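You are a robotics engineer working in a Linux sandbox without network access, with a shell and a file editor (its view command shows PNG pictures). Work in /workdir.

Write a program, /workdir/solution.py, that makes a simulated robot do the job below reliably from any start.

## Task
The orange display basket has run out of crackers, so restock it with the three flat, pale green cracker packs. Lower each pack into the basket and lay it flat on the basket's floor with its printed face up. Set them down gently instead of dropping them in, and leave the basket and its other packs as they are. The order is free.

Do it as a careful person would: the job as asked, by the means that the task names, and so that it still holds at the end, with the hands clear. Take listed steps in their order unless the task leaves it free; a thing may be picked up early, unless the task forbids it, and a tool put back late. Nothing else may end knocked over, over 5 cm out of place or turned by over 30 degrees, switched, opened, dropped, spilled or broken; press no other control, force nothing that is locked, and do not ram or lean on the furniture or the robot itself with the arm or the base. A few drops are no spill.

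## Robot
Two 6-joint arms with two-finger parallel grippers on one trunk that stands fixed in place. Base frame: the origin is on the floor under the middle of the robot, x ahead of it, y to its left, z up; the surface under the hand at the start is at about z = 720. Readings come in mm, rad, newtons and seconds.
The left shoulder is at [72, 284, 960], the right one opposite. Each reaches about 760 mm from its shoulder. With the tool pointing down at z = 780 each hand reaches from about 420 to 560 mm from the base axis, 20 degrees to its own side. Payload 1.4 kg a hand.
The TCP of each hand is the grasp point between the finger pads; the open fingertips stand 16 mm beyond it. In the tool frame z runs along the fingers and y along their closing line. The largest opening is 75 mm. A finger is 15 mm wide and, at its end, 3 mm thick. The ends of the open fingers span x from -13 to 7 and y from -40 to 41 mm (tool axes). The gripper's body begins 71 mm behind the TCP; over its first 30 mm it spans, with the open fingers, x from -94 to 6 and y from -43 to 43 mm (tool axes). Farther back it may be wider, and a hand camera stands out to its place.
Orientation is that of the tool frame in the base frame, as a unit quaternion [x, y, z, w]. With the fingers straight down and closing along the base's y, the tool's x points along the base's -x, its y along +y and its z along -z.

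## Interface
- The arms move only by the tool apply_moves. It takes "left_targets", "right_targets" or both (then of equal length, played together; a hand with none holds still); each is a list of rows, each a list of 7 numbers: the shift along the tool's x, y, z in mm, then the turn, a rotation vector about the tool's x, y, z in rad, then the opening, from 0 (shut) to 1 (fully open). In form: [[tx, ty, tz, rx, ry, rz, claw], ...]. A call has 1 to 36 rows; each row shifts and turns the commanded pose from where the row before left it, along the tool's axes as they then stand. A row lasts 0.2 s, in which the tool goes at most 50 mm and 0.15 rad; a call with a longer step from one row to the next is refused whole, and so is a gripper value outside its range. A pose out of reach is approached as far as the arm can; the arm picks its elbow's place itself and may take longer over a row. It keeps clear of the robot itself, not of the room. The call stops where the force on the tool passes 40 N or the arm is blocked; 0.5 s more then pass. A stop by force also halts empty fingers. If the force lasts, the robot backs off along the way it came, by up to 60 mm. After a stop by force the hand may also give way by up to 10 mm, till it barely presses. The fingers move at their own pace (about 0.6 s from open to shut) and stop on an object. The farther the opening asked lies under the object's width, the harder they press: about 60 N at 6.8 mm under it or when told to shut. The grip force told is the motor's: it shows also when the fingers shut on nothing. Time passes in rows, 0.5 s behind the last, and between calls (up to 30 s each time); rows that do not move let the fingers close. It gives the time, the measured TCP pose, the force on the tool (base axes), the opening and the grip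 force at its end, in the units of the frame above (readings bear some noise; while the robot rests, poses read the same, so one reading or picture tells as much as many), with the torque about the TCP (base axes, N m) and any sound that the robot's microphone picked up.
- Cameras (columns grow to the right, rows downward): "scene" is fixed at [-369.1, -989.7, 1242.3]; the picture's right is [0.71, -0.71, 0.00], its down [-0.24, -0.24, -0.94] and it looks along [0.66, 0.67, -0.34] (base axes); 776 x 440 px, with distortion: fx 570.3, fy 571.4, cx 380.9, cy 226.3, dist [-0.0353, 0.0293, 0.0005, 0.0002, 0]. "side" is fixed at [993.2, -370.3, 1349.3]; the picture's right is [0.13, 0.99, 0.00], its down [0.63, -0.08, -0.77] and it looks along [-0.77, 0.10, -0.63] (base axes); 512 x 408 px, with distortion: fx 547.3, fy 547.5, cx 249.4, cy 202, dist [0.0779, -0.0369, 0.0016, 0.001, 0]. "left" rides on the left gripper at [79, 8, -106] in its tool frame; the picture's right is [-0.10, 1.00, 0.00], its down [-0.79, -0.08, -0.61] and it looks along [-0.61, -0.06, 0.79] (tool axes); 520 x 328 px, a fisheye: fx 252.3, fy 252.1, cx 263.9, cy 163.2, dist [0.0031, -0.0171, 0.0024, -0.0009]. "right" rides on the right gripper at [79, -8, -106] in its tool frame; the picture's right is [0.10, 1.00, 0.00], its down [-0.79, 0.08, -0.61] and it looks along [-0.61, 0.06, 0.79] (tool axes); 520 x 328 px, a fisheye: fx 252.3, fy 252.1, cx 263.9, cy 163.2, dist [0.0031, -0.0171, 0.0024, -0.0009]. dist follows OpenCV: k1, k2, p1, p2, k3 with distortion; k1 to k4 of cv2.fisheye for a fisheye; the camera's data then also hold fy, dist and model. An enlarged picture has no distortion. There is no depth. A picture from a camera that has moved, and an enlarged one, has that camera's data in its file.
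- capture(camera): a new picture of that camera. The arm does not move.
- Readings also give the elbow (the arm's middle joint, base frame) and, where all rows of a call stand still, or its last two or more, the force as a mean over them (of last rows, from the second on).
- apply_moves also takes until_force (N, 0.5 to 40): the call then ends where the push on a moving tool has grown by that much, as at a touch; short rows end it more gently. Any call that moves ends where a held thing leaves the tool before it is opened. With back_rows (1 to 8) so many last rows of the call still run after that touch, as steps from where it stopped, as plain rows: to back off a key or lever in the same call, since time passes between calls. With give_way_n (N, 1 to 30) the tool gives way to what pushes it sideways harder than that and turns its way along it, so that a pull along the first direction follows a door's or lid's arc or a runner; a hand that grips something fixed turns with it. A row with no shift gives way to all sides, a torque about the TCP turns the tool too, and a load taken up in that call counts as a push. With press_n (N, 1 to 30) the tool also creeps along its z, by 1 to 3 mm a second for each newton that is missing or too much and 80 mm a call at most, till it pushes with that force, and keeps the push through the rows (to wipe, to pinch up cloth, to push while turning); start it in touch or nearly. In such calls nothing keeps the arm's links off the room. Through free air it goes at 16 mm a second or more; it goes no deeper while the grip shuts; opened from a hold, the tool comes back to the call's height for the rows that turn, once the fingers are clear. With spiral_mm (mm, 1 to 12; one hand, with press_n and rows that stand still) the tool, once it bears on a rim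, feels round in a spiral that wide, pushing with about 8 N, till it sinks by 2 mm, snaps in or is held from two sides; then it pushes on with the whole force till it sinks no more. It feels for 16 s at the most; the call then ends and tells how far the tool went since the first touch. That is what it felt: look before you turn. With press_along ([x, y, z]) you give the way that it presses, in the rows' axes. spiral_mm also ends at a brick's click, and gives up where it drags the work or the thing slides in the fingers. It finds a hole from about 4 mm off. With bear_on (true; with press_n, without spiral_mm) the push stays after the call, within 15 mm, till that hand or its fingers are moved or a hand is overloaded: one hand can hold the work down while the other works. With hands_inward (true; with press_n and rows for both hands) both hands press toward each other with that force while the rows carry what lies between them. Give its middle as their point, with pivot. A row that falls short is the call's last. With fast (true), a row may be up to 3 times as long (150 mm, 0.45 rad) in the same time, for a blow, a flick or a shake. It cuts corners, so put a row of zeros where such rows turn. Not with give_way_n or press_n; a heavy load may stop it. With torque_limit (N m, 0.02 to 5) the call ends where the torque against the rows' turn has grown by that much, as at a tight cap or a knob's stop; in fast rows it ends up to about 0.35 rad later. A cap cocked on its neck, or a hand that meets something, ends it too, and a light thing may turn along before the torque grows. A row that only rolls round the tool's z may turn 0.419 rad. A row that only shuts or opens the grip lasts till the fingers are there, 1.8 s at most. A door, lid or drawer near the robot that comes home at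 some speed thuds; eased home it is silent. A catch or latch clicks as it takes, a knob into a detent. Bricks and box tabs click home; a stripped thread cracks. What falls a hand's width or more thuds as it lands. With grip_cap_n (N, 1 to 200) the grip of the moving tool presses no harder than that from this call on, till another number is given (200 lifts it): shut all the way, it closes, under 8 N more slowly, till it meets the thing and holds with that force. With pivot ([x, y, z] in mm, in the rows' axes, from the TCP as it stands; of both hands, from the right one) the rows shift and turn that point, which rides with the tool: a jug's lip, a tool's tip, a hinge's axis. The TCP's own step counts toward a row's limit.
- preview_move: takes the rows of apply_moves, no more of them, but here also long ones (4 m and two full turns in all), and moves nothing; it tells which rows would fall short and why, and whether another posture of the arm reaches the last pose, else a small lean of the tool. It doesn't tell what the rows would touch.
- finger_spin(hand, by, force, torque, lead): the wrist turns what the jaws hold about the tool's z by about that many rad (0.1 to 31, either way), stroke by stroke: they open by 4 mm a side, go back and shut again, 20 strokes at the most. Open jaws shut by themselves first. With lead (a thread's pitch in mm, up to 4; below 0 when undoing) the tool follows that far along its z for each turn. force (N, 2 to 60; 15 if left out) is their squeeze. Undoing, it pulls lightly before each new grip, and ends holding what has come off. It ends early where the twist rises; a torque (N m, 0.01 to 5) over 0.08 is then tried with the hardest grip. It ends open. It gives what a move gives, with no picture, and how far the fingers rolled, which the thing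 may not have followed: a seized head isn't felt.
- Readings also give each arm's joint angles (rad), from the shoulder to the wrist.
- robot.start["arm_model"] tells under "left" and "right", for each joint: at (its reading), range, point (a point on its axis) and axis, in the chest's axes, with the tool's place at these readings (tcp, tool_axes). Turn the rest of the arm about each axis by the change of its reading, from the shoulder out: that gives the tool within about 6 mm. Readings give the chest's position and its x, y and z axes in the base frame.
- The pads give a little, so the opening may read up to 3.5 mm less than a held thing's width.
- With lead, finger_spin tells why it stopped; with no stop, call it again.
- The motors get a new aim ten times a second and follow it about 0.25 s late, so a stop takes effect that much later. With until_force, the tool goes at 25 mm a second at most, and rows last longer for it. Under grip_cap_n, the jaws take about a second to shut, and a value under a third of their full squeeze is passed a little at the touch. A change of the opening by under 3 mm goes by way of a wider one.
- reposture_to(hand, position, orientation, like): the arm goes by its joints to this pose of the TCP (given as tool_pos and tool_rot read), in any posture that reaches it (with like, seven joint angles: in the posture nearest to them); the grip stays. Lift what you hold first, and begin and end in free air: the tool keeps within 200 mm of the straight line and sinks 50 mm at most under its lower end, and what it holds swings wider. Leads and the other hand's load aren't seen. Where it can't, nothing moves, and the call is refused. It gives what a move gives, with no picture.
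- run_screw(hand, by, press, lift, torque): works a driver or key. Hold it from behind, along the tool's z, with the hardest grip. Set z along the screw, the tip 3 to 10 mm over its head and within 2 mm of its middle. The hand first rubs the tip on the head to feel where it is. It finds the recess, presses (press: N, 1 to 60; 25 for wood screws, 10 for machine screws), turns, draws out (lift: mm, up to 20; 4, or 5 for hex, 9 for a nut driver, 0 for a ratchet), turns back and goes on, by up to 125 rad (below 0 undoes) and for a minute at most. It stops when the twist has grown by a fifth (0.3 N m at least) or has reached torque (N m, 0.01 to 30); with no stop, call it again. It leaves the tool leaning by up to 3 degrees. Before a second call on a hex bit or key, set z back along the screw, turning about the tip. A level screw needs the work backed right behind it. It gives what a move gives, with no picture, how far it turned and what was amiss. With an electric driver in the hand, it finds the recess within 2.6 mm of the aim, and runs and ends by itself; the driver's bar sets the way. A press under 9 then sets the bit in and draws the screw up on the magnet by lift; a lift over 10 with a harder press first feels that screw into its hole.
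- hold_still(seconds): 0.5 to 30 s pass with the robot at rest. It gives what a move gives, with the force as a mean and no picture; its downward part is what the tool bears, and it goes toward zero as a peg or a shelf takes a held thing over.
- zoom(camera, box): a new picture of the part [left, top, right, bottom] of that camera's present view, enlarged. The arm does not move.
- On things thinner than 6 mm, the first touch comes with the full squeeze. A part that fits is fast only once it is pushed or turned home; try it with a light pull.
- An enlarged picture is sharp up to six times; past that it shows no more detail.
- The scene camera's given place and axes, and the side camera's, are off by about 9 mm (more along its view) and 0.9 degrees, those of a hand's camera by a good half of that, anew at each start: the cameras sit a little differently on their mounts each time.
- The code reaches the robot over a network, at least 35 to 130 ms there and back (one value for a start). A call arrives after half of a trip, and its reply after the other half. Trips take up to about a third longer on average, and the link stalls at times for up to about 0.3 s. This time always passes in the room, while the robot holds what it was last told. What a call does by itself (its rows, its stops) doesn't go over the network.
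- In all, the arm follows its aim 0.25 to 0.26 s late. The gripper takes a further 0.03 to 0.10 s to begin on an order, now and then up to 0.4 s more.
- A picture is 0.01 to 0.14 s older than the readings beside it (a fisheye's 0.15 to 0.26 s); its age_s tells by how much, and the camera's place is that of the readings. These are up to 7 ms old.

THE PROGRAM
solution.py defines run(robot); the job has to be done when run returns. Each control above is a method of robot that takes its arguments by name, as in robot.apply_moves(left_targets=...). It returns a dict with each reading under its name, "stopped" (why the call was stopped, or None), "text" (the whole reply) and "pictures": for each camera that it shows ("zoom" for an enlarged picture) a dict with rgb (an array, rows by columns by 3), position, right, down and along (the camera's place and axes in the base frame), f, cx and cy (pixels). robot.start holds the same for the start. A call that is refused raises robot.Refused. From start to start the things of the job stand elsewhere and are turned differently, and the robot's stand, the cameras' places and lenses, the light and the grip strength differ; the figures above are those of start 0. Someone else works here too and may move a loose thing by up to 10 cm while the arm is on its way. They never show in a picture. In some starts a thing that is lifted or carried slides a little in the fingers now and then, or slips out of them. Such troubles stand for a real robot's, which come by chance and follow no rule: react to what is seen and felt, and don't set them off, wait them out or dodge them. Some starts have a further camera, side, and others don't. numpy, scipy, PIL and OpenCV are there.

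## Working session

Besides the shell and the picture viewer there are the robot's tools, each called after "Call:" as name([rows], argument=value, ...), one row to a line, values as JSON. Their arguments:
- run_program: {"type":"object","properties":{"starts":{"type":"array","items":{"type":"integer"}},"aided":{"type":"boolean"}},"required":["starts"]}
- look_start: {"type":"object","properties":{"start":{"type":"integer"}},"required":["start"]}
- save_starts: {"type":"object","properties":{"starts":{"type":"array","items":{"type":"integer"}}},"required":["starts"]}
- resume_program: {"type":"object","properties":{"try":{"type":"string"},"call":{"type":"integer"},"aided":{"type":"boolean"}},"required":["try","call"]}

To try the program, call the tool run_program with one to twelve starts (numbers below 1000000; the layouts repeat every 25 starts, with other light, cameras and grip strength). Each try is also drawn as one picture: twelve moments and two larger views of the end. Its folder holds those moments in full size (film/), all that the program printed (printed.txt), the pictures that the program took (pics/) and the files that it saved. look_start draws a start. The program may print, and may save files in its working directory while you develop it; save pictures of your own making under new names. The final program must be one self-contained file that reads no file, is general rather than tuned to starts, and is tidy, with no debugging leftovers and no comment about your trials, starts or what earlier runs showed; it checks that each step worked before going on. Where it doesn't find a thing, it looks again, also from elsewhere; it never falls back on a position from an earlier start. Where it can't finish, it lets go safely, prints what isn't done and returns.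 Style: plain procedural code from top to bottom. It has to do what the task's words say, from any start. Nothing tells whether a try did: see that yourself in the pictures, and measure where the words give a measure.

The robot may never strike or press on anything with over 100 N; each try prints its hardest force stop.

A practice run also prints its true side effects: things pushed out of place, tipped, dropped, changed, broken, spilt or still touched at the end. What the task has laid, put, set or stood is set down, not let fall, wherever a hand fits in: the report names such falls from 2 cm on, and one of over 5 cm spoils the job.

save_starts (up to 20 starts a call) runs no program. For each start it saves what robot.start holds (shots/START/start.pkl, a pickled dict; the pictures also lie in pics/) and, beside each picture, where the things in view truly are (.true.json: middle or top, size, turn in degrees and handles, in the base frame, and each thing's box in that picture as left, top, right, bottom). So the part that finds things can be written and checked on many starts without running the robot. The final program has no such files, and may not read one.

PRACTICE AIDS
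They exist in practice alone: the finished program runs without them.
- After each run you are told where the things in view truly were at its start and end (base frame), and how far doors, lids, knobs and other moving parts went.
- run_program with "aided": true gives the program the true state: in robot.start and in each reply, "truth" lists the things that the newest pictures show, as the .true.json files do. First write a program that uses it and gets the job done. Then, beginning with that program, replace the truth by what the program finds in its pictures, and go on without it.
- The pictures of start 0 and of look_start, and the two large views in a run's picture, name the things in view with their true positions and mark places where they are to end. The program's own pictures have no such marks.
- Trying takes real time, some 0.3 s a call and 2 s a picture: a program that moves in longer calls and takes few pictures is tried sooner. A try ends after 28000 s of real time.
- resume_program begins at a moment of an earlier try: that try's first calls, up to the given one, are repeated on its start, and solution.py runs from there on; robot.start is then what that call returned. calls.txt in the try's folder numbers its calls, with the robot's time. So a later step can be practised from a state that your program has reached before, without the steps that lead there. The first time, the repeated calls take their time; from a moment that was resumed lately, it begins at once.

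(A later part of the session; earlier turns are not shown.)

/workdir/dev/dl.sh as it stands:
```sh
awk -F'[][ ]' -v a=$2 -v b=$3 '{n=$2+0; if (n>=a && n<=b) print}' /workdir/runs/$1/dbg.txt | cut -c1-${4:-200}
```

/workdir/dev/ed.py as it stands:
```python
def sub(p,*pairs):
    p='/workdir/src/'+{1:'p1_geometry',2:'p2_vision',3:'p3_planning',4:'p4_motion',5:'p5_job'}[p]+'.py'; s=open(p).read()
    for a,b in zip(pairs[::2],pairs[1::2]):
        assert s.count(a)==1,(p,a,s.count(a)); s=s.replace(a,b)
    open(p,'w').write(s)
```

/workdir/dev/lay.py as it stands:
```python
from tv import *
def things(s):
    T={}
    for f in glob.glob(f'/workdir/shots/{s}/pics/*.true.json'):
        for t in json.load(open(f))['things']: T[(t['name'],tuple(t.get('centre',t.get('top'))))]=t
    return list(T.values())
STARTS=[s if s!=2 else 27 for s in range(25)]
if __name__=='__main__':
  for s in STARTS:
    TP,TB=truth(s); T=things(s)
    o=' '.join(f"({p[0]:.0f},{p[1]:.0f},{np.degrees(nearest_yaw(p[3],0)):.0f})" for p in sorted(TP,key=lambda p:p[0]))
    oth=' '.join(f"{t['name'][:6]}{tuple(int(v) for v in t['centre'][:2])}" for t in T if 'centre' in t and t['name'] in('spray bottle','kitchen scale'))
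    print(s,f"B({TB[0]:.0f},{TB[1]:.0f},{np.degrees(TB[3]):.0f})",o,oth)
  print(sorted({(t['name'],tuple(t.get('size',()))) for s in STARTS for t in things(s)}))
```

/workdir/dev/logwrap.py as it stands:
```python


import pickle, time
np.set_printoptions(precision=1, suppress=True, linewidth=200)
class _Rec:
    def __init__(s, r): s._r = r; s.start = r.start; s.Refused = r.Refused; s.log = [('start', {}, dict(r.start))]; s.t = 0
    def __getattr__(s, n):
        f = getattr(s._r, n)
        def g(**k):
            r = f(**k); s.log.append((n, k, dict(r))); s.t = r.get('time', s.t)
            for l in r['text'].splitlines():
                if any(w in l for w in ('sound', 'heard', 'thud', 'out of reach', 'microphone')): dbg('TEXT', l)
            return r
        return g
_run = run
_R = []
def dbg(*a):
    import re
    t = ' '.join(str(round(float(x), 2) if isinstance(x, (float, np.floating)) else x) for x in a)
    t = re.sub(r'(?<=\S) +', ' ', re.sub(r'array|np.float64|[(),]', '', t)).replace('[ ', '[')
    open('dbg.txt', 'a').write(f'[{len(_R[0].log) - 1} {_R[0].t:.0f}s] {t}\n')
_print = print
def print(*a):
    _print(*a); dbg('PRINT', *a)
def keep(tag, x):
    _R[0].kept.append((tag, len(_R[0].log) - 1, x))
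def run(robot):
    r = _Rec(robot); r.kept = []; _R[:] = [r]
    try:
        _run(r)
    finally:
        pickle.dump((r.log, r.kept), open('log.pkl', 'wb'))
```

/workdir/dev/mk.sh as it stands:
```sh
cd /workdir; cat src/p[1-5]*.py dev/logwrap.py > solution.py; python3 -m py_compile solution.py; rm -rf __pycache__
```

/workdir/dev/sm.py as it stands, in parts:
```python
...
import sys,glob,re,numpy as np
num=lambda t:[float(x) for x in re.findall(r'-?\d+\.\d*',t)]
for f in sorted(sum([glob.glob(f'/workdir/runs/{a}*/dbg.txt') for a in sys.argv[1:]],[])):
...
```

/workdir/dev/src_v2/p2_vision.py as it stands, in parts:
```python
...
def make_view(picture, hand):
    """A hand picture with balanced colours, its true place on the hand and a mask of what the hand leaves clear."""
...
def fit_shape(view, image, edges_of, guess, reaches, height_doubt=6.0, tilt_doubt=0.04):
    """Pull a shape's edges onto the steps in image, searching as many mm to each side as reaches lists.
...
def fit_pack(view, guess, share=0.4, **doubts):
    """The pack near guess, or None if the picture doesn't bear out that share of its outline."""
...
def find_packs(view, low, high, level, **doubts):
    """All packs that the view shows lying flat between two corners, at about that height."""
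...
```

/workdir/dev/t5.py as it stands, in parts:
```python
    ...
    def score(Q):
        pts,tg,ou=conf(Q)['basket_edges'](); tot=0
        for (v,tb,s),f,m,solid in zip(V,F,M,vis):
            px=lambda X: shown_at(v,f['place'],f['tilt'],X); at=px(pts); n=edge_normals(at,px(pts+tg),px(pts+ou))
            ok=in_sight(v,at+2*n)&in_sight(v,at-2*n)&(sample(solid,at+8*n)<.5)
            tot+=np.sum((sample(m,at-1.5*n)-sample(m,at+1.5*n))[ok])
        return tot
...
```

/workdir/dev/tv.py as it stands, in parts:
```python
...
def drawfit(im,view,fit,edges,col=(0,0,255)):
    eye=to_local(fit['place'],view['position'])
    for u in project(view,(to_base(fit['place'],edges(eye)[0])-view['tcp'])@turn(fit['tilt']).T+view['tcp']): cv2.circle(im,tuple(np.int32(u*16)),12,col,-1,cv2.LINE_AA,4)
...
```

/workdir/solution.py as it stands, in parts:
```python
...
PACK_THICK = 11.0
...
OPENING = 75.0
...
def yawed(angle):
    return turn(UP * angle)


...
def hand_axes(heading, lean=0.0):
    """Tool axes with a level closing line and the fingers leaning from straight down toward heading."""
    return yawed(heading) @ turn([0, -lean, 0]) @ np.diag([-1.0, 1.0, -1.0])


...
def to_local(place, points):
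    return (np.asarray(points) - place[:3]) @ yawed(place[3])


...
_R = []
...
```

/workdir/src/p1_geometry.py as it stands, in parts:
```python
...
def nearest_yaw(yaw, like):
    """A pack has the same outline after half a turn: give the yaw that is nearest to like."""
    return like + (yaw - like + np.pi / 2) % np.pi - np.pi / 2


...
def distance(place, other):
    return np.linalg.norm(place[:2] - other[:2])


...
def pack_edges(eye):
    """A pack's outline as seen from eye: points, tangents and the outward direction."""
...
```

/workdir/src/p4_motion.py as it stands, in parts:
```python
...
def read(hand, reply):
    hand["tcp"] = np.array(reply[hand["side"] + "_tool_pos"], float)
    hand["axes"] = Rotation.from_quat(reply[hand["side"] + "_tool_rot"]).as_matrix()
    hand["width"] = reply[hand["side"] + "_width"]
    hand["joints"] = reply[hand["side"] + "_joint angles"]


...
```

Call:
run_program(starts=[15,23,123,114])

```text
start 15: the program ran to its end; ended at 277 s after 255 calls; force stops 0; side effects: none; picture: runs/022_start15/film.png
truly, at the start (base frame, mm): cracker pack middle [511.0, -384.0, 725.0], turned -172.0 degrees; orange display basket top [501.0, -92.0, 726.0], turned -174.0 degrees; cracker pack middle [561.0, -505.0, 725.0], turned -134.0 degrees; cracker pack middle [662.0, -380.0, 725.0], turned -171.0 degrees; display basket middle [502.0, -97.0, 802.0], turned -174.0 degrees; tea biscuit pack middle [537.0, 25.0, 759.0], turned -174.0 degrees; crisp bag middle [455.0, 209.0, 741.0], turned -89.0 degrees; sandwich biscuit pack middle [590.0, 0.0, 753.0], turned -175.0 degrees; sandwich biscuit pack middle [593.0, 16.0, 753.0], turned -175.0 degrees; sandwich biscuit pack middle [605.0, -30.0, 753.0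], turned -175.0 degrees; sandwich biscuit pack middle [606.0, -14.0, 753.0], turned -175.0 degrees; sandwich biscuit pack middle [607.0, -61.0, 753.0], turned -175.0 degrees; sandwich biscuit pack middle [609.0, -45.0, 753.0], turned -175.0 degrees; sandwich biscuit pack middle [608.0, -77.0, 753.0], turned -175.0 degrees; sandwich biscuit pack middle [614.0, -92.0, 753.0], turned -175.0 degrees; sandwich biscuit pack middle [616.0, -107.0, 753.0], turned -175.0 degrees
truly, at the end (base frame, mm): cracker pack middle [471.0, -52.0, 731.0], turned 97.0 degrees; orange display basket top [501.0, -92.0, 726.0], turned -174.0 degrees; cracker pack middle [452.0, -163.0, 731.0], turned 96.0 degrees; cracker pack middle [380.0, -61.0, 731.0], turned -84.0 degrees; crisp bag middle [417.0, 358.0, 741.0], turned 3.0 degrees; crisp bag middle [455.0, 209.0, 741.0], turned -89.0 degrees; tea biscuit pack middle [537.0, 25.0, 759.0], turned -174.0 degrees; display basket middle [502.0, -97.0, 802.0], turned -174.0 degrees
truly, parts that move: basket lid turns from 0 (shut) to 180 (open) degrees: 180 at the start, 180 to 180 on the way, 180 at the end; spray bottle trigger turns from 0 (shut) to 20 (open) degrees: -0 at the start, -0 to -0 on the way, -0 at the end; kitchen scale tare button slides from 0 (shut) to 2 (open) mm: -0 at the start, -0 to -0 on the way, -0 at the end
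All three cracker packs lie on the basket's floor.

start 23: the program ran to its end; ended at 276 s after 260 calls; force stops 0; side effects: none; picture: runs/022_start23/film.png
truly, at the start (base frame, mm): cracker pack middle [407.0, -477.0, 725.0], turned -112.0 degrees; orange display basket top [474.0, -111.0, 726.0], turned 2.0 degrees; cracker pack middle [516.0, -487.0, 725.0], turned 70.0 degrees; cracker pack middle [707.0, -399.0, 725.0], turned 93.0 degrees; sandwich biscuit pack middle [362.0, -55.0, 753.0], turned 0.0 degrees; sandwich biscuit pack middle [364.0, -39.0, 753.0], turned 0.0 degrees; sandwich biscuit pack middle [365.0, -24.0, 753.0], turned 0.0 degrees; sandwich biscuit pack middle [362.0, -8.0, 753.0], turned 0.0 degrees; sandwich biscuit pack middle [363.0, -70.0, 753.0], turned 0.0 degrees; sandwich biscuit pack middle [361.0, -86.0, 753.0], turned 1.0 degrees; sandwich biscuit pack middle [362.0, -102.0, 753.0], turned 1.0 degrees; sandwich biscuit pack middle [366.0, -117.0, 753.0], turned 1.0 degrees; sandwich biscuit pack middle [367.0, -133.0, 753.0], turned 1.0 degrees; sandwich biscuit pack middle [364.0, -149.0, 753.0], turned 1.0 degrees; sandwich biscuit pack middle [366.0, -164.0, 753.0], turned 1.0 degrees; sandwich biscuit pack middle [365.0, -180.0, 753.0], turned 0.0 degrees
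truly, at the end (base frame, mm): cracker pack middle [601.0, -60.0, 731.0], turned -178.0 degrees; orange display basket top [474.0, -111.0, 726.0], turned 2.0 degrees; cracker pack middle [506.0, -59.0, 731.0], turned 92.0 degrees; cracker pack middle [545.0, -161.0, 731.0], turned 2.0 degrees; crisp bag middle [417.0, 358.0, 741.0], turned 3.0 degrees; tea biscuit pack middle [335.0, -251.0, 759.0], turned 2.0 degrees; crisp bag middle [455.0, 209.0, 741.0], turned -89.0 degrees; tea biscuit pack middle [334.0, -240.0, 759.0], turned 2.0 degrees; tea biscuit pack middle [334.0, -228.0, 759.0], turned 2.0 degrees; sandwich biscuit pack middle [375.0, -211.0, 753.0], turned 0.0 degrees; tea biscuit pack middle [430.0, -224.0, 759.0], turned 2.0 degrees; sandwich biscuit pack middle [379.0, -195.0, 753.0], turned 1.0 degrees; sandwich biscuit pack middle [365.0, -180.0, 753.0], turned 0.0 degrees; sandwich biscuit pack middle [366.0, -164.0, 753.0], turned 1.0 degrees; sandwich biscuit pack middle [364.0, -149.0, 753.0], turned 1.0 degrees; sandwich biscuit pack middle [367.0, -133.0, 753.0], turned 1.0 degrees
truly, parts that move: spray bottle trigger turns from 0 (shut) to 20 (open) degrees: -0 at the start, -0 to -0 on the way, -0 at the end; kitchen scale tare button slides from 0 (shut) to 2 (open) mm: -0 at the start, -0 to -0 on the way, -0 at the end
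All three cracker packs lie on the basket's floor.

start 123: the program ran to its end; ended at 288 s after 283 calls; force stops 0; side effects: none; picture: runs/022_start123/film.png
truly, at the start (base frame, mm): cracker pack middle [407.0, -477.0, 725.0], turned -112.0 degrees; orange display basket top [474.0, -111.0, 726.0], turned 2.0 degrees; cracker pack middle [516.0, -487.0, 725.0], turned 70.0 degrees; cracker pack middle [707.0, -399.0, 725.0], turned 93.0 degrees; sandwich biscuit pack middle [362.0, -55.0, 753.0], turned 0.0 degrees; sandwich biscuit pack middle [364.0, -39.0, 753.0], turned 0.0 degrees; sandwich biscuit pack middle [365.0, -24.0, 753.0], turned 0.0 degrees; sandwich biscuit pack middle [363.0, -71.0, 753.0], turned 0.0 degrees; sandwich biscuit pack middle [362.0, -8.0, 753.0], turned 0.0 degrees; sandwich biscuit pack middle [361.0, -86.0, 753.0], turned 1.0 degrees; sandwich biscuit pack middle [362.0, -102.0, 753.0], turned 1.0 degrees; sandwich biscuit pack middle [366.0, -117.0, 753.0], turned 1.0 degrees; sandwich biscuit pack middle [367.0, -133.0, 753.0], turned 1.0 degrees; sandwich biscuit pack middle [364.0, -149.0, 753.0], turned 1.0 degrees; tea biscuit pack middle [335.0, -252.0, 759.0], turned 2.0 degrees; sandwich biscuit pack middle [366.0, -164.0, 753.0], turned 1.0 degrees
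truly, at the end (base frame, mm): cracker pack middle [605.0, -45.0, 731.0], turned -178.0 degrees; orange display basket top [474.0, -111.0, 726.0], turned 2.0 degrees; cracker pack middle [510.0, -61.0, 731.0], turned 92.0 degrees; cracker pack middle [553.0, -161.0, 731.0], turned 2.0 degrees; crisp bag middle [417.0, 358.0, 741.0], turned 3.0 degrees; tea biscuit pack middle [335.0, -252.0, 759.0], turned 2.0 degrees; crisp bag middle [455.0, 209.0, 741.0], turned -89.0 degrees; tea biscuit pack middle [334.0, -240.0, 759.0], turned 2.0 degrees; tea biscuit pack middle [334.0, -228.0, 759.0], turned 2.0 degrees; sandwich biscuit pack middle [375.0, -211.0, 753.0], turned 0.0 degrees; tea biscuit pack middle [430.0, -224.0, 759.0], turned 2.0 degrees; sandwich biscuit pack middle [379.0, -195.0, 753.0], turned 1.0 degrees; sandwich biscuit pack middle [365.0, -180.0, 753.0], turned 0.0 degrees; sandwich biscuit pack middle [366.0, -164.0, 753.0], turned 1.0 degrees; sandwich biscuit pack middle [364.0, -149.0, 753.0], turned 1.0 degrees; sandwich biscuit pack middle [362.0, -8.0, 753.0], turned 0.0 degrees
truly, parts that move: spray bottle trigger turns from 0 (shut) to 20 (open) degrees: -0 at the start, -0 to -0 on the way, -0 at the end; kitchen scale tare button slides from 0 (shut) to 2 (open) mm: -0 at the start, -0 to -0 on the way, -0 at the end
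All three cracker packs lie on the basket's floor.

start 114: the program ran to its end; ended at 277 s after 259 calls; force stops 0; side effects: none; picture: runs/022_start114/film.png
truly, at the start (base frame, mm): cracker pack middle [455.0, -516.0, 725.0], turned 111.0 degrees; orange display basket top [535.0, -78.0, 726.0], turned 177.0 degrees; cracker pack middle [440.0, -369.0, 725.0], turned 30.0 degrees; cracker pack middle [708.0, -364.0, 725.0], turned 108.0 degrees; display basket middle [535.0, -84.0, 802.0], turned 177.0 degrees; crisp bag middle [455.0, 209.0, 741.0], turned -89.0 degrees; tea biscuit pack middle [589.0, 31.0, 759.0], turned 177.0 degrees; basket lid middle [11.0, -496.0, 605.0], turned to 180.0 degrees (shut 0.0, open 180.0); sandwich biscuit pack middle [637.0, -2.0, 753.0], turned 176.0 degrees; sandwich biscuit pack middle [644.0, -65.0, 753.0], turned 176.0 degrees; sandwich biscuit pack middle [643.0, -80.0, 753.0], turned 176.0 degrees; sandwich biscuit pack middle [642.0, 13.0, 753.0], turned 176.0 degrees; sandwich biscuit pack middle [647.0, -34.0, 753.0], turned 176.0 degrees; sandwich biscuit pack middle [649.0, -49.0, 753.0], turned 176.0 degrees; sandwich biscuit pack middle [646.0, -96.0, 753.0], turned 176.0 degrees; sandwich biscuit pack middle [650.0, -18.0, 753.0], turned 176.0 degrees
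truly, at the end (base frame, mm): cracker pack middle [504.0, -38.0, 731.0], turned -94.0 degrees; orange display basket top [535.0, -78.0, 726.0], turned 177.0 degrees; cracker pack middle [423.0, 1.0, 731.0], turned 87.0 degrees; cracker pack middle [493.0, -133.0, 731.0], turned 177.0 degrees; crisp bag middle [417.0, 358.0, 741.0], turned 3.0 degrees; crisp bag middle [455.0, 209.0, 741.0], turned -89.0 degrees; tea biscuit pack middle [589.0, 31.0, 759.0], turned 177.0 degrees
truly, parts that move: basket lid turns from 0 (shut) to 180 (open) degrees: 180 at the start, 180 to 180 on the way, 180 at the end; spray bottle trigger turns from 0 (shut) to 20 (open) degrees: -0 at the start, -0 to -0 on the way, -0 at the end; kitchen scale tare button slides from 0 (shut) to 2 (open) mm: -0 at the start, -0 to -0 on the way, -0 at the end
All three cracker packs lie on the basket's floor.
```

```bash
cd /workdir && python3 dev/sm.py 022; for s in 15 23; do awk '/slide.: /{p=1} p{print substr($0,1,170)} /  table/{p=0}' runs/022_start$s/dbg.txt | grep -v ' td \| up '; echo; done; tail -12 runs/022_start15/dbg.txt | cut -c1-250
```

```text
022_start114 277s lag7 low-1 | G0.5/22 55:basket [15.3 -7.2 5.1] [0.8] [ f(8,5,4) | G0.5/22 122:basket [4.7 18.7 -2.9] [1.5] [ f(5,7,2) | S0.65@715 | G0.2/28 223:basket [14.9 -5.3 -2. ] [-0.1] f(2,2,-0)
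022_start123 288s lag8 low-2 rej25 | G0.5/16 f(9,4,12) rej99 | G0.2/26 f(6,2,6) | S0.65@715 | S0.65@715 | G0.2/35 f(6,2,5)
022_start15 277s lag9 low-9 | G0.1/18 f(0,0,2) | G0.5/29 120:hold 66.4 [2.6 -0.6 -3.3] [0.5] [1.4 2.4] 0.46 f(1,0,2) | S0.55@666 | G0.4/22 217:hold 66.3 [-0.3 0.1 -0.3] [2.5] [3.3 -4. ] 0.45 f(-1,-1,-1)
022_start23 276s lag8 low-2 | G0.5/16 55:basket None f(7,4,11) | G0.2/24 f(4,2,6) | S0.65@717 | G0.2/32 f(4,1,5)
[159 173s] step {'pack': [665.5 -366.9 720. 0.2] 'slide': 0.19 0.55 [0. 0. 11.] [-45. -15. 0.]} False
[161 178s]     sink [-33.8 -6.4 58.4] [-3.4 0.3 -0.4]
[162 179s]     sink [-17.3 -2.9 31.1] [-2.9 0.7 1.2]
[163 180s]     sink [1.2 0.5 0.7] [-1.8 1.2 1.8]
[164 180s]   home 100 [669.4 -374.5 717.6] [10.4] [-1.8 1.6] 1.0 [62.5 -8.4 -103.1]
[165 181s]     sink [-13.4 -4.2 28.9] [1.4 0.2 3.2]
[166 182s]     sink [-2.6 -0.6 -0.5] [-1.3 -0.3 2.7]
[167 182s]   home 48 [667.9 -376.2 717.1] [10.5] [-1.5 1.8] 0.99 [30.3 -1.3 -48. ]
[168 184s]     sink [1.5 -0.7 1.5] [0.2 -1. 4.2]
[169 184s]   home 20 [667.9 -377.2 716.8] [10.7] [-0.7 2.3] 0.96 [10.7 0. -21.7]
[180 194s]     slide [-31.8 -12.5 1.1] [22. 1.8 15.1]
[188 204s]   table [607.1 -378.1 716.6] 1.0 [619.5 -377.4 718.8] [-0.6 2.3] 1.0 0.87

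[160 171s] step {'pack': [717.1 -407.5 720. 1.6] 'slide': -0.16 0.65 [-25. -0. 11.] [-195. 0. 0.]} False
[162 176s]     sink [-50.3 8.8 56.7] [-3.7 0.8 -1.6]
[163 177s]     sink [-23.6 4.5 32.6] [-4.4 1.5 0.5]
[164 178s]     sink [2.4 -0.9 1.3] [-2. 0.6 1.9]
[165 178s]   home 100 [716.5 -401.6 731.5] [93.6] [0.1 -1.9] 0.96 [71.9 6.3 -89.9]
[166 180s]     sink [-12.5 -0.9 22.9] [1.3 -2.9 3.8]
[167 181s]     sink [-3.2 1.5 -2.3] [-1.9 -1.3 1.5]
[168 181s]   home 48 [718. -399.8 732.1] [93.7] [-0.1 -1.1] 0.96 [41.1 1. -45.1]
[169 182s]     sink [5.4 -1.2 5.2] [3.5 -2.6 6.7]
[170 182s]   home 20 [716.1 -401. 730.6] [93.8] [0.1 -1.5] 0.97 [8. -1.2 -26.6]
[183 196s]     slide [-180.1 -1.1 -0.1] [30.1 -3.8 18.5]
[191 204s]   table [511.2 -402.1 720. ] 1.0 [511.3 -406.4 723.5] [0.7 -1.8] 0.95 0.87

[235 250s]     td [-0.9 0.9 -0.7] [1. -0.6 9.3]
[236 250s]     td [-0.8 1.1 -0.9] [0.8 -0.5 12.6]
[236 250s]   floor True [-1. -1. -0.9]
[239 254s]     up [1.9 -4.6 4.4]
[240 255s]     up [1.4 -2.6 7.8]
[241 256s]     up [1.1 -2.8 16. ]
[246 266s]   sight [500.4 -87.6 720.7] [187.9] [-2.5 1.1] [68.9 44.9 73.3]
[249 270s]   sight [500.9 -89.3 719. ] [188.] [-0.8 1.7] [51.9 29. 75.5]
[252 273s]   sight [500. -86.1 719.1] [187.9] [-0.6 1.1] [59.3 34.8 72.9]
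[253 273s]   inside [[54. 62.1 -0.3] 1.56 1.0 0.87 [20.9 -51.7 -1.7] 1.57 1.0 0.87 [116. -50.8 -0.2] 1.56 0.77 0.87 [47. 67.9 -0.8] 1.55 0.98 0.87 [109.7 -44.1 -1.4] 1.57 0.98 0.87 [17.2 -43.1 1.5] 1.58 0.93 0.88 [113.6 -37.2 -3.6] 1.58 0.99 0.88 [50
[253 273s] basket [500.4 -87.7 720. 3.3] laid [19.3 -44. -0.6 1.6 50.5 68.6 -0.9 1.6 113.1 -44.1 -1.7 1.6] strays [] unseen 0
[255 277s] PRINT All three cracker packs lie on the basket's floor.
```

```bash
cd /workdir && awk '/slide.: /{p=1} p{print substr($0,1,170)} /  table/{p=0}' runs/022_start123/dbg.txt; sh dev/dl.sh 022_start23 171 187
```

```text
[174 174s] step {'pack': [715. -405.2 720. 1.6] 'slide': -0.16 0.65 [-18. 0. 11.] [-195. 0. 0.]} False
[176 178s]     sink [-47.2 8.6 58.3] [-2.7 1.4 0.2]
[177 179s]     sink [-22.9 3.2 32. ] [-2.5 0.9 1.5]
[178 180s]     sink [0.3 -0.5 -0.5] [-2.1 0.3 1.1]
[179 180s]   home 100 [728.7 -387.1 743.2] [3.6] [-1. 3.8] 0.77 [86.2 20.6 -76.3]
[184 185s]   table [717.9 -412.2 722.2] 1.0 [714.9 -407.8 729.8] [0.1 -2.2] 0.96 0.87
[184 185s] step {'pack': [714.9 -407.8 720. 1.6] 'slide': -0.16 0.65 [-18. -0. 11.] [-195. 0. 0.]} False
[186 189s]     sink [-47.7 7.5 60.4] [-4.9 -0.2 1.9]
[187 190s]     sink [-21.4 4.4 31.6] [-3.6 0.4 3.2]
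[188 192s]     sink [2.3 0.7 0.8] [-1.3 1.1 4.1]
[189 192s]   home 100 [717.4 -400.1 731.1] [93.9] [-0.2 -3.3] 0.98 [75.1 6.9 -89.7]
[190 193s]     sink [-16.5 2.3 18.5] [-2.2 0.9 1.8]
[191 194s]     sink [3.5 -1. 2.5] [1.3 -0.1 4.3]
[192 194s]   home 48 [715.2 -401. 730.1] [93.9] [0. -2.6] 0.98 [30.8 -0.9 -51.6]
[193 195s]     sink [1.1 -0.1 0.4] [2.5 -0.1 4.7]
[194 195s]   home 20 [715. -402.5 729.8] [93.4] [-0.2 -2.6] 0.96 [14.2 -1.6 -20.7]
[196 197s]     td [-4.3 0.6 18.6] [3. 0.2 6.1]
[197 198s]     td [-2.1 0.5 14.2] [2.3 0.7 5.2]
[198 199s]     td [-0.6 0.6 11.3] [2.5 1.1 5.8]
[199 200s]     td [-0.3 -0. 6.8] [2.3 0.9 4.8]
[200 200s]     td [0.4 0.1 5.5] [2.9 0.9 7. ]
[201 201s]     td [-0.4 -0.1 1.9] [2. 0.8 6.9]
[202 202s]     td [1.6 0.1 1.7] [3.7 0.7 10.2]
[203 203s]     td [4.1 0.2 1.4] [6.1 0.4 13.4]
[204 203s]     td [6.1 0. 1.7] [8.1 -0.1 17.2]
[205 208s]     slide [-177.9 -4.7 1.4] [27.2 -3.8 16.9]
[206 209s]     up [-20.7 0.6 0.5]
[207 210s]     up [-4.7 -0.7 13. ]
[213 216s]   table [517.9 -408.4 720.9] 0.95 [518.1 -412.5 723.3] [1.1 -2.6] 0.98 0.89
[172 184s]     td [-3.6 0.6 20.9] [2.4 -2.2 4.5]
[173 185s]     td [-0.9 -0.5 18. ] [2.5 -2.9 5.1]
[174 186s]     td [-2.3 0.4 12.6] [0.5 -2. 3.2]
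[175 186s]     td [0.9 0.1 10.5] [2.2 -2.3 4.6]
[176 187s]     td [1.7 0.3 9.5] [3.6 -2.3 7.1]
[177 188s]     td [1.4 0.2 6.3] [3.3 -2.3 7.4]
[178 188s]     td [2.1 0.3 4.2] [5. -2.3 8.8]
[179 189s]     td [4.1 0.1 0.9] [8.4 -2.8 9. ]
[180 190s]     td [4.1 0.1 0.9] [11.3 -3.2 12.5]
[181 191s]     td [4.9 0.8 0.7] [12.2 -2.7 15.8]
[182 192s]     td [6.4 -0.1 0.3] [13.5 -3.8 18.9]
[183 196s]     slide [-180.1 -1.1 -0.1] [30.1 -3.8 18.5]
[184 197s]     up [-25.7 -0.3 0.6]
[185 198s]     up [-2.1 -1. 17.6]
```

```bash
cd /workdir/dev && cat > rl.py <<'E'
from lay import *
def load(run):
    log,kept=pickle.load(open(f'../runs/{run}/log.pkl','rb')); return log,kept
def view_at(log,kept,i,held=()):
    gains,shift=[x for k,_,x in kept if k=='cal'][0]
    j=i
    while 'right_tool_pos' not in log[j][2]: j-=1
    r=log[j][2]; hand=dict(tcp=np.array(r['right_tool_pos']),axes=Rotation.from_quat(r['right_tool_rot']).as_matrix(),width=r['right_width'],gains=gains,mount_shift=shift,held=held)
    P=log[i][2]['pictures']
    if 'zoom' in P:
        picture=P['zoom']
        halved = {key: picture[key] / 2 - s for key, s in [("f", 0), ("cx", 0.25), ("cy", 0.25)]}
        halved["rgb"] = cv2.resize(picture["rgb"], None, fx=0.5, fy=0.5, interpolation=cv2.INTER_AREA)
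        return make_view(dict(picture, **halved), hand)
    return make_view(P['right'],hand)
def desc(f): return f and f"{f['place'][:3]} {np.degrees(f['place'][3]):.0f} {np.degrees(f['tilt'][:2])} s{f['seen']:.2f} m{f['matched']:.2f}"
E
cat > t18.py <<'E'
from rl import *
log,kept=load('022_start123'); v=view_at(log,kept,179); place=np.array([715,-405.2,720,1.63])
F=find_packs(v,place-120,place+120,720); print([desc(f) for f in F])
g=fit_pack(v,place); print(desc(g))
print(desc(fit_pack(v,F[0]['place']+[0,0,0,np.pi/2])))
im=v['rgb'][:,:,::-1].copy(); drawfit(im,v,F[0],pack_edges)
cv2.imwrite('a.png',np.hstack([im,cv2.cvtColor(np.uint8(v['green']*255),cv2.COLOR_GRAY2BGR)]))
E
python3 t18.py
```

```text
['[ 715.5 -401.4  730.1] 94 [-0.  -2.9] s1.00 m0.98']
None
[ 727.6 -387.4  744.5] 184 [-0.9  4.1] s1.00 m0.79
```

View /workdir/dev/a.png

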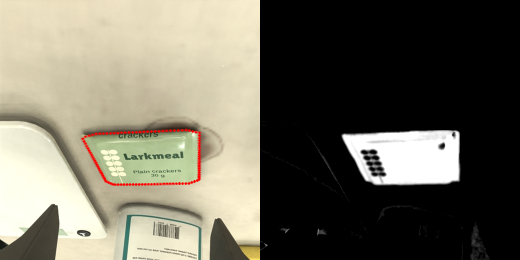

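```bash
cd /workdir/dev && cat > t18.py <<'E'
from rl import *
import tv
log,kept=load('022_start123'); v=view_at(log,kept,179); place=np.array([715,-405.2,720,1.63])
fp=tv.fit_pack
def spy(view,guess,**k):
    f=tv.fit_shape(view, view["green"], lambda eye, _: pack_edges(eye), guess, (14, 8, 4, 3)); print('   ',np.array(guess),desc(f)); return fp(view,guess,**k)
tv.fit_pack=spy
for d in (0,0.03,1,2,3):
    F=find_packs(v,place-120+d,place+120,720); print([desc(f) for f in F])
E
python3 t18.py
```

```text
    [ 743.  -393.2  720.     0. ] [ 728.7 -387.1  743.2] 4 [-1.   3.8] s1.00 m0.77
    [ 743.  -393.2  720.     1.6] [ 715.5 -401.4  730.1] 94 [-0.  -2.9] s1.00 m0.98
['[ 715.5 -401.4  730.1] 94 [-0.  -2.9] s1.00 m0.98']
    [ 743.  -393.2  720.     0. ] [ 728.7 -387.1  743.2] 4 [-1.   3.8] s1.00 m0.77
    [ 743.  -393.2  720.     1.6] [ 715.5 -401.4  730.1] 94 [-0.  -2.9] s1.00 m0.98
['[ 715.5 -401.4  730.1] 94 [-0.  -2.9] s1.00 m0.98']
    [ 744.  -392.2  720.     0. ] [ 728.7 -387.1  743.2] 4 [-1.   3.8] s1.00 m0.77
    [ 744.  -392.2  720.     1.6] [ 715.5 -401.4  730.1] 94 [-0.  -2.9] s1.00 m0.98
['[ 715.5 -401.4  730.1] 94 [-0.  -2.9] s1.00 m0.98']
    [ 745.  -391.2  720.     0. ] [ 728.7 -387.1  743.2] 4 [-1.   3.8] s1.00 m0.77
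    [ 745.  -391.2  720.     1.6] [ 715.5 -401.4  730.1] 94 [-0.  -2.9] s1.00 m0.98
['[ 715.5 -401.4  730.1] 94 [-0.  -2.9] s1.00 m0.98']
    [ 746.  -390.2  720.     0. ] [ 728.7 -387.1  743.2] 4 [-1.   3.8] s1.00 m0.77
    [ 746.  -390.2  720.     1.6] [ 715.5 -401.4  730.1] 94 [-0.  -2.9] s1.00 m0.98
['[ 715.5 -401.4  730.1] 94 [-0.  -2.9] s1.00 m0.98']
```

```bash
cd /workdir/dev && cat > t18.py <<'E'
from rl import *
import tv
log,kept=load('022_start123'); v=view_at(log,kept,179); place=[x for k,i,x in kept if k=='table' and i==174][0][0]['place'].copy(); place[2]=720
fp=tv.fit_pack
def spy(view,guess,**k):
    for n in (1,2,3,4):
        f=tv.fit_shape(view, view["green"], lambda eye, _: pack_edges(eye), guess, (14, 8, 4, 3)[:n]); print('   ',np.array(guess),desc(f))
    return fp(view,guess,**k)
tv.fit_pack=spy
F=find_packs(v,place-120,place+120,720); print([desc(f) for f in F])
spy(v,place)
E
python3 t18.py
```

```text
    [ 743.  -389.2  720.     0. ] [ 734.9 -387.4  733.5] 3 [-0.9  1.7] s1.00 m0.82
    [ 743.  -389.2  720.     0. ] [ 730.4 -386.9  740.7] 4 [-1.1  3.3] s1.00 m0.86
    [ 743.  -389.2  720.     0. ] [ 728.4 -387.2  743.5] 4 [-1.   3.9] s1.00 m0.79
    [ 743.  -389.2  720.     0. ] [ 728.7 -387.1  743.2] 4 [-1.   3.8] s1.00 m0.77
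    [ 743.  -389.2  720.     1.6] [ 722.4 -385.5  720. ] 95 [ 1.3 -4.2] s1.00 m0.62
    [ 743.  -389.2  720.     1.6] [ 716.6 -379.9  725.1] 94 [ 0.  -3.9] s1.00 m0.59
    [ 743.  -389.2  720.     1.6] [ 716.3 -379.4  725.1] 93 [-0.2 -4. ] s1.00 m0.52
    [ 743.  -389.2  720.     1.6] [ 716.4 -379.4  725.1] 93 [-0.2 -4. ] s1.00 m0.52
['[ 728.7 -387.1  743.2] 4 [-1.   3.8] s1.00 m0.77']
    [ 715.  -405.2  720.     1.6] [ 684.4 -401.6  729.1] 93 [-1.3 -1.8] s1.00 m0.31
    [ 715.  -405.2  720.     1.6] [ 690.6 -402.   729.9] 93 [-0.6 -2.2] s1.00 m0.24
    [ 715.  -405.2  720.     1.6] [ 689.9 -400.1  729.3] 93 [-1.6 -2.2] s1.00 m0.29
    [ 715.  -405.2  720.     1.6] [ 689.9 -401.1  729.8] 93 [-1.1 -2.2] s1.00 m0.28
```

```bash
cd /workdir/dev && python3 - <<'E'
from ed import sub
sub(2,'''        score[np.hypot(xs - xs[peak], ys - ys[peak]) < 58] = 0
        guesses = [[xs[peak], ys[peak], level, yaws[which[peak]] + extra] for extra in (0, np.pi / 2)]
        fits = [fit_pack(view, guess, **doubts) for guess in guesses]
''','''        away = np.hypot(xs - xs[peak], ys - ys[peak])
        score[away < 58] = 0
        fits = []
        for turned in (which[peak], which[peak] - len(yaws) // 2):  # its long and short sides are easily mixed up
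            best = np.argmax(np.where(away < 20, scores[turned], -1))
            fits.append(fit_pack(view, [xs.flat[best], ys.flat[best], level, yaws[turned]], **doubts))
''')
E
cat > t19.py <<'E'
from rl import *
import re
old={}; exec(open('src_v2/p1_geometry.py').read()+open('src_v2/p2_vision.py').read(),old)
num=lambda t:[float(x) for x in re.findall(r'-?\d+\.\d*',t)]
rng=np.random.default_rng(0); n=0; bad=[0,0]
for f in sorted(glob.glob(f'../runs/{sys.argv[1]}*/dbg.txt')):
    run=f.split('/')[-2]; log,kept=load(run)
    for l in open(f):
        if ']   home' in l and 'None' not in l:
            i=int(l.split()[0][1:]); x=num(l[l.index('[',2):]); ref=np.array([*x[:3],np.radians(x[3])]); v=view_at(log,kept,i)
            for _ in range(2):
                place=ref+rng.normal(0,1,4)*[6,6,6,0]; n+=1
                for k,fn in enumerate((old['find_packs'],find_packs)):
                    F=[g for g in fn(v,place-120,place+120,place[2]) if distance(g['place'],place)<40]
                    if not F or distance(F[0]['place'],ref)>4 or abs(nearest_yaw(F[0]['place'][3],ref[3])-ref[3])>.1: bad[k]+=1; print(run,i,'new' if k else 'old',ref[:3],x[-4],desc(F[0]) if F else None)
print(n,bad)
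E
python3 t19.py 021 > /tmp/a.txt & python3 t19.py 022; wait; cat /tmp/a.txt
```

```text
022_start123 179 old [ 728.7 -387.1  743.2] 0.77 [ 715.4 -401.7  730.8] 94 [ 0.1 -2.7] s1.00 m0.98
022_start123 179 new [ 728.7 -387.1  743.2] 0.77 [ 715.4 -401.7  730.8] 94 [ 0.1 -2.7] s1.00 m0.98
022_start123 179 old [ 728.7 -387.1  743.2] 0.77 [ 715.3 -401.9  731.4] 94 [ 0.3 -2.6] s1.00 m0.98
022_start123 179 new [ 728.7 -387.1  743.2] 0.77 [ 715.3 -401.9  731.4] 94 [ 0.3 -2.6] s1.00 m0.98
022_start15 169 old [ 667.9 -377.2  716.8] 0.96 None
98 [3, 2]
021_start123 185 old [ 720.  -390.7  732.6] 0.73 [ 715.  -401.7  731.5] 93 [ 0.  -1.9] s0.72 m0.71
021_start123 185 new [ 720.  -390.7  732.6] 0.73 [ 716.1 -401.6  730.7] 93 [-0.1 -2.3] s0.73 m0.72
021_start123 202 old [ 739.3 -391.1  750.4] 0.81 [ 728.7 -404.3  745.4] 94 [-0.2 -4.5] s1.00 m0.97
021_start123 202 new [ 739.3 -391.1  750.4] 0.81 [ 728.7 -404.3  745.4] 94 [-0.2 -4.5] s1.00 m0.97
021_start123 202 old [ 739.3 -391.1  750.4] 0.81 [ 728.7 -404.3  745.4] 94 [-0.2 -4.5] s1.00 m0.97
021_start123 202 new [ 739.3 -391.1  750.4] 0.81 [ 728.7 -404.3  745.4] 94 [-0.2 -4.5] s1.00 m0.97
021_start18 30 old [ 363.8 -448.5  717.1] 0.99 [ 370.7 -447.   716.4] 16 [1. 5.] s1.00 m0.96
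021_start18 30 new [ 363.8 -448.5  717.1] 0.99 [ 370.7 -447.   716.4] 16 [1. 5.] s1.00 m0.96
268 [4, 4]
```

```bash
cd /workdir/dev && cat > stage1.py <<'E'

_plan = plan_step
_n = [0]
def plan_step(sizes, room, slots, packs, caution):
    _n[0] += 1
    if _n[0] > 1:
        return _plan(sizes, room, slots, packs, caution)
    basket = [x for k, _, x in _R[0].kept if k == 'survey'][-1][0]
    pack = max([p for p in packs if p[0] < 680], key=lambda p: p[1])
    h = nearest_yaw(basket[3], 0)
    gap = abs(to_local(basket, pack[:3])[1]) - 212
    lean = 0.3 if pack[0] < 580 else 0.6
    return {'pack': pack, 'slide': (hand_axes(h, lean), yawed(h) @ [0, -58, PACK_THICK], OPENING, yawed(h) @ [0, gap, 0])}
E
sh mk.sh; cat stage1.py >> ../solution.py; python3 lay.py | head -25
```

```text
0 B(449,-70,-90) (351,-384,83) (446,-463,-87) (558,-369,-11) 
1 B(507,-106,179) (415,-424,-6) (535,-396,-7) (589,-504,-82) 
27 B(450,-118,0) (401,-409,-52) (518,-392,85) (677,-366,80) 
3 B(407,-57,178) (347,-379,74) (461,-364,-17) (480,-506,-71) 
4 B(521,-103,171) (450,-456,-1) (560,-390,-90) (659,-407,-10) 
5 B(449,-70,-90) (362,-484,-2) (476,-375,89) (606,-375,84) 
6 B(470,-81,4) (410,-463,-44) (549,-415,79) (655,-381,6) 
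7 B(528,-81,-174) (448,-363,0) (524,-514,-14) (676,-361,21) 
8 B(413,-99,-3) (342,-442,73) (471,-374,-83) (635,-367,75) 
9 B(499,-70,-90) (397,-431,-9) (544,-486,-1) (554,-377,-21) 
10 B(474,-99,-9) (411,-419,12) (510,-390,-90) (635,-387,65) 
11 B(549,-70,-90) (449,-371,21) (560,-390,-90) (659,-377,66) 
12 B(526,-98,177) (403,-505,-66) (540,-384,-73) (655,-395,-82) 
13 B(413,-84,-6) (353,-436,42) (460,-390,-90) (631,-396,64) 
14 B(535,-78,177) (440,-369,30) (455,-516,-69) (708,-364,-72) 
15 B(501,-92,-174) (511,-384,8) (561,-505,46) (662,-380,9) 
16 B(489,-109,1) (406,-477,1) (483,-361,26) (634,-397,9) 
17 B(449,-70,-90) (349,-437,6) (469,-366,75) (523,-508,-47) 
18 B(449,-70,-90) (356,-446,13) (492,-396,-79) (654,-375,60) 
19 B(494,-100,1) (358,-519,-78) (453,-375,32) (496,-495,-83) 
20 B(472,-78,-4) (400,-439,9) (558,-508,-11) (603,-367,74) 
21 B(529,-111,6) (453,-512,-79) (602,-383,36) (622,-496,10) 
22 B(449,-70,-90) (360,-390,-90) (465,-405,-36) (587,-376,84) 
23 B(474,-111,2) (407,-477,68) (516,-487,70) (707,-399,-87) 
24 B(519,-73,179) (402,-483,0) (514,-494,-85) (680,-394,-52) 
```

Call:
run_program(starts=[15,114,121])

```text
start 15: the program ran to its end; ended at 321 s after 308 calls; force stops 0; side effects: none; picture: runs/023_start15/film.png
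truly, at the start (base frame, mm): cracker pack middle [511.0, -384.0, 725.0], turned -172.0 degrees; orange display basket top [501.0, -92.0, 726.0], turned -174.0 degrees; cracker pack middle [561.0, -505.0, 725.0], turned -134.0 degrees; cracker pack middle [662.0, -380.0, 725.0], turned -171.0 degrees; display basket middle [502.0, -97.0, 802.0], turned -174.0 degrees; tea biscuit pack middle [537.0, 25.0, 759.0], turned -174.0 degrees; crisp bag middle [455.0, 209.0, 741.0], turned -89.0 degrees; sandwich biscuit pack middle [590.0, 0.0, 753.0], turned -175.0 degrees; sandwich biscuit pack middle [593.0, 16.0, 753.0], turned -175.0 degrees; sandwich biscuit pack middle [605.0, -30.0, 753.0], turned -175.0 degrees; sandwich biscuit pack middle [606.0, -14.0, 753.0], turned -175.0 degrees; sandwich biscuit pack middle [607.0, -61.0, 753.0], turned -175.0 degrees; sandwich biscuit pack middle [609.0, -45.0, 753.0], turned -175.0 degrees; sandwich biscuit pack middle [608.0, -77.0, 753.0], turned -175.0 degrees; sandwich biscuit pack middle [614.0, -92.0, 753.0], turned -175.0 degrees; sandwich biscuit pack middle [616.0, -107.0, 753.0], turned -175.0 degrees
truly, at the end (base frame, mm): cracker pack middle [484.0, -136.0, 731.0], turned 96.0 degrees; orange display basket top [501.0, -92.0, 726.0], turned -174.0 degrees; cracker pack middle [407.0, -170.0, 731.0], turned 96.0 degrees; cracker pack middle [408.0, -30.0, 731.0], turned -83.0 degrees; crisp bag middle [417.0, 358.0, 741.0], turned 3.0 degrees; crisp bag middle [455.0, 209.0, 741.0], turned -89.0 degrees; tea biscuit pack middle [537.0, 25.0, 759.0], turned -174.0 degrees; display basket middle [502.0, -97.0, 802.0], turned -174.0 degrees
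truly, parts that move: basket lid turns from 0 (shut) to 180 (open) degrees: 180 at the start, 180 to 180 on the way, 180 at the end; spray bottle trigger turns from 0 (shut) to 20 (open) degrees: -0 at the start, -0 to -0 on the way, -0 at the end; kitchen scale tare button slides from 0 (shut) to 2 (open) mm: -0 at the start, -0 to -0 on the way, -0 at the end
All three cracker packs lie on the basket's floor.

start 114: the program ran to its end; ended at 352 s after 260 calls; force stops 0; side effects: none; picture: runs/023_start114/film.png
truly, at the start (base frame, mm): cracker pack middle [455.0, -516.0, 725.0], turned 111.0 degrees; orange display basket top [535.0, -78.0, 726.0], turned 177.0 degrees; cracker pack middle [440.0, -369.0, 725.0], turned 30.0 degrees; cracker pack middle [708.0, -364.0, 725.0], turned 108.0 degrees; display basket middle [535.0, -84.0, 802.0], turned 177.0 degrees; crisp bag middle [455.0, 209.0, 741.0], turned -89.0 degrees; tea biscuit pack middle [589.0, 31.0, 759.0], turned 177.0 degrees; basket lid middle [11.0, -496.0, 605.0], turned to 180.0 degrees (shut 0.0, open 180.0); sandwich biscuit pack middle [637.0, -2.0, 753.0], turned 176.0 degrees; sandwich biscuit pack middle [644.0, -65.0, 753.0], turned 176.0 degrees; sandwich biscuit pack middle [643.0, -80.0, 753.0], turned 176.0 degrees; sandwich biscuit pack middle [642.0, 13.0, 753.0], turned 176.0 degrees; sandwich biscuit pack middle [647.0, -34.0, 753.0], turned 176.0 degrees; sandwich biscuit pack middle [649.0, -49.0, 753.0], turned 176.0 degrees; sandwich biscuit pack middle [646.0, -96.0, 753.0], turned 176.0 degrees; sandwich biscuit pack middle [650.0, -18.0, 753.0], turned 176.0 degrees
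truly, at the end (base frame, mm): cracker pack middle [503.0, -36.0, 731.0], turned -93.0 degrees; orange display basket top [535.0, -78.0, 726.0], turned 177.0 degrees; cracker pack middle [486.0, -321.0, 725.0], turned 29.0 degrees; cracker pack middle [708.0, -364.0, 725.0], turned 108.0 degrees; crisp bag middle [417.0, 358.0, 741.0], turned 3.0 degrees; crisp bag middle [455.0, 209.0, 741.0], turned -89.0 degrees; tea biscuit pack middle [589.0, 31.0, 759.0], turned 177.0 degrees
truly, parts that move: basket lid turns from 0 (shut) to 180 (open) degrees: 180 at the start, 180 to 180 on the way, 180 at the end; spray bottle trigger turns from 0 (shut) to 20 (open) degrees: -0 at the start, -0 to -0 on the way, -0 at the end; kitchen scale tare button slides from 0 (shut) to 2 (open) mm: -0 at the start, -0 to -0 on the way, -0 at the end
The arm didn't get to its aim: it is out of reach
The arm didn't get to its aim: it is out of reach
The arm didn't get to its aim: it is out of reach
The arm didn't get to its aim: it is out of reach
The arm didn't get to its aim: it is out of reach
The arm didn't get to its aim: it is out of reach
The arm didn't get to its aim: it is out of reach
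The arm didn't get to its aim: it is out of reach
The arm didn't get to its aim: it is out of reach
The arm didn't get to its aim: it is out of reach
The arm didn't get to its aim: it is out of reach
The arm didn't get to its aim: it is out of reach
The arm didn't get to its aim: it is out of reach
The arm didn't get to its aim: it is out of reach
The arm didn't get to its aim: it is out of reach
The arm didn't get to its aim: it is out of reach
The arm didn't get to its aim: it is out of reach
The arm didn't get to its aim: it is out of reach
The arm didn't get to its aim: it is out of reach
The arm didn't get to its aim: it is out of reach
The arm didn't get to its aim: it is out of reach
The arm didn't get to its aim: it is out of reach
Not done: not all packs could be laid in the basket.

start 121: the program ran to its end; ended at 353 s after 322 calls; force stops 0; side effects: none; picture: runs/023_start121/film.png
truly, at the start (base frame, mm): cracker pack middle [453.0, -512.0, 725.0], turned 101.0 degrees; orange display basket top [529.0, -111.0, 726.0], turned 6.0 degrees; cracker pack middle [602.0, -383.0, 725.0], turned -144.0 degrees; cracker pack middle [622.0, -496.0, 725.0], turned -170.0 degrees; sandwich biscuit pack middle [409.0, -17.0, 753.0], turned 5.0 degrees; sandwich biscuit pack middle [413.0, -48.0, 753.0], turned 5.0 degrees; sandwich biscuit pack middle [413.0, -64.0, 753.0], turned 5.0 degrees; sandwich biscuit pack middle [413.0, -32.0, 753.0], turned 5.0 degrees; sandwich biscuit pack middle [415.0, -79.0, 753.0], turned 5.0 degrees; sandwich biscuit pack middle [414.0, -95.0, 753.0], turned 5.0 degrees; sandwich biscuit pack middle [416.0, -110.0, 753.0], turned 5.0 degrees; sandwich biscuit pack middle [422.0, -126.0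, 753.0], turned 5.0 degrees; sandwich biscuit pack middle [423.0, -141.0, 753.0], turned 5.0 degrees; sandwich biscuit pack middle [421.0, -157.0, 753.0], turned 5.0 degrees; sandwich biscuit pack middle [425.0, -172.0, 753.0], turned 5.0 degrees; sandwich biscuit pack middle [425.0, -188.0, 753.0], turned 5.0 degrees
truly, at the end (base frame, mm): cracker pack middle [606.0, -191.0, 731.0], turned -174.0 degrees; orange display basket top [529.0, -110.0, 726.0], turned 6.0 degrees; cracker pack middle [535.0, -26.0, 731.0], turned -174.0 degrees; cracker pack middle [562.0, -110.0, 731.0], turned -174.0 degrees; crisp bag middle [467.0, 358.0, 741.0], turned 3.0 degrees; tea biscuit pack middle [401.0, -262.0, 759.0], turned 6.0 degrees; tea biscuit pack middle [399.0, -250.0, 759.0], turned 6.0 degrees; tea biscuit pack middle [398.0, -238.0, 759.0], turned 6.0 degrees; crisp bag middle [505.0, 209.0, 741.0], turned -89.0 degrees; sandwich biscuit pack middle [437.0, -218.0, 753.0], turned 5.0 degrees; sandwich biscuit pack middle [440.0, -202.0, 753.0], turned 5.0 degrees; tea biscuit pack middle [493.0, -227.0, 759.0], turned 6.0 degrees; sandwich biscuit pack middle [425.0, -188.0, 753.0], turned 5.0 degrees; sandwich biscuit pack middle [425.0, -172.0, 753.0], turned 5.0 degrees; sandwich biscuit pack middle [421.0, -157.0, 753.0], turned 5.0 degrees; sandwich biscuit pack middle [423.0, -141.0, 753.0], turned 5.0 degrees
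truly, parts that move: kitchen scale tare button slides from 0 (shut) to 2 (open) mm: -0 at the start, -0 to -0 on the way, -0 at the end; spray bottle trigger turns from 0 (shut) to 20 (open) degrees: -0 at the start, -0 to -0 on the way, -0 at the end
All three cracker packs lie on the basket's floor.
```

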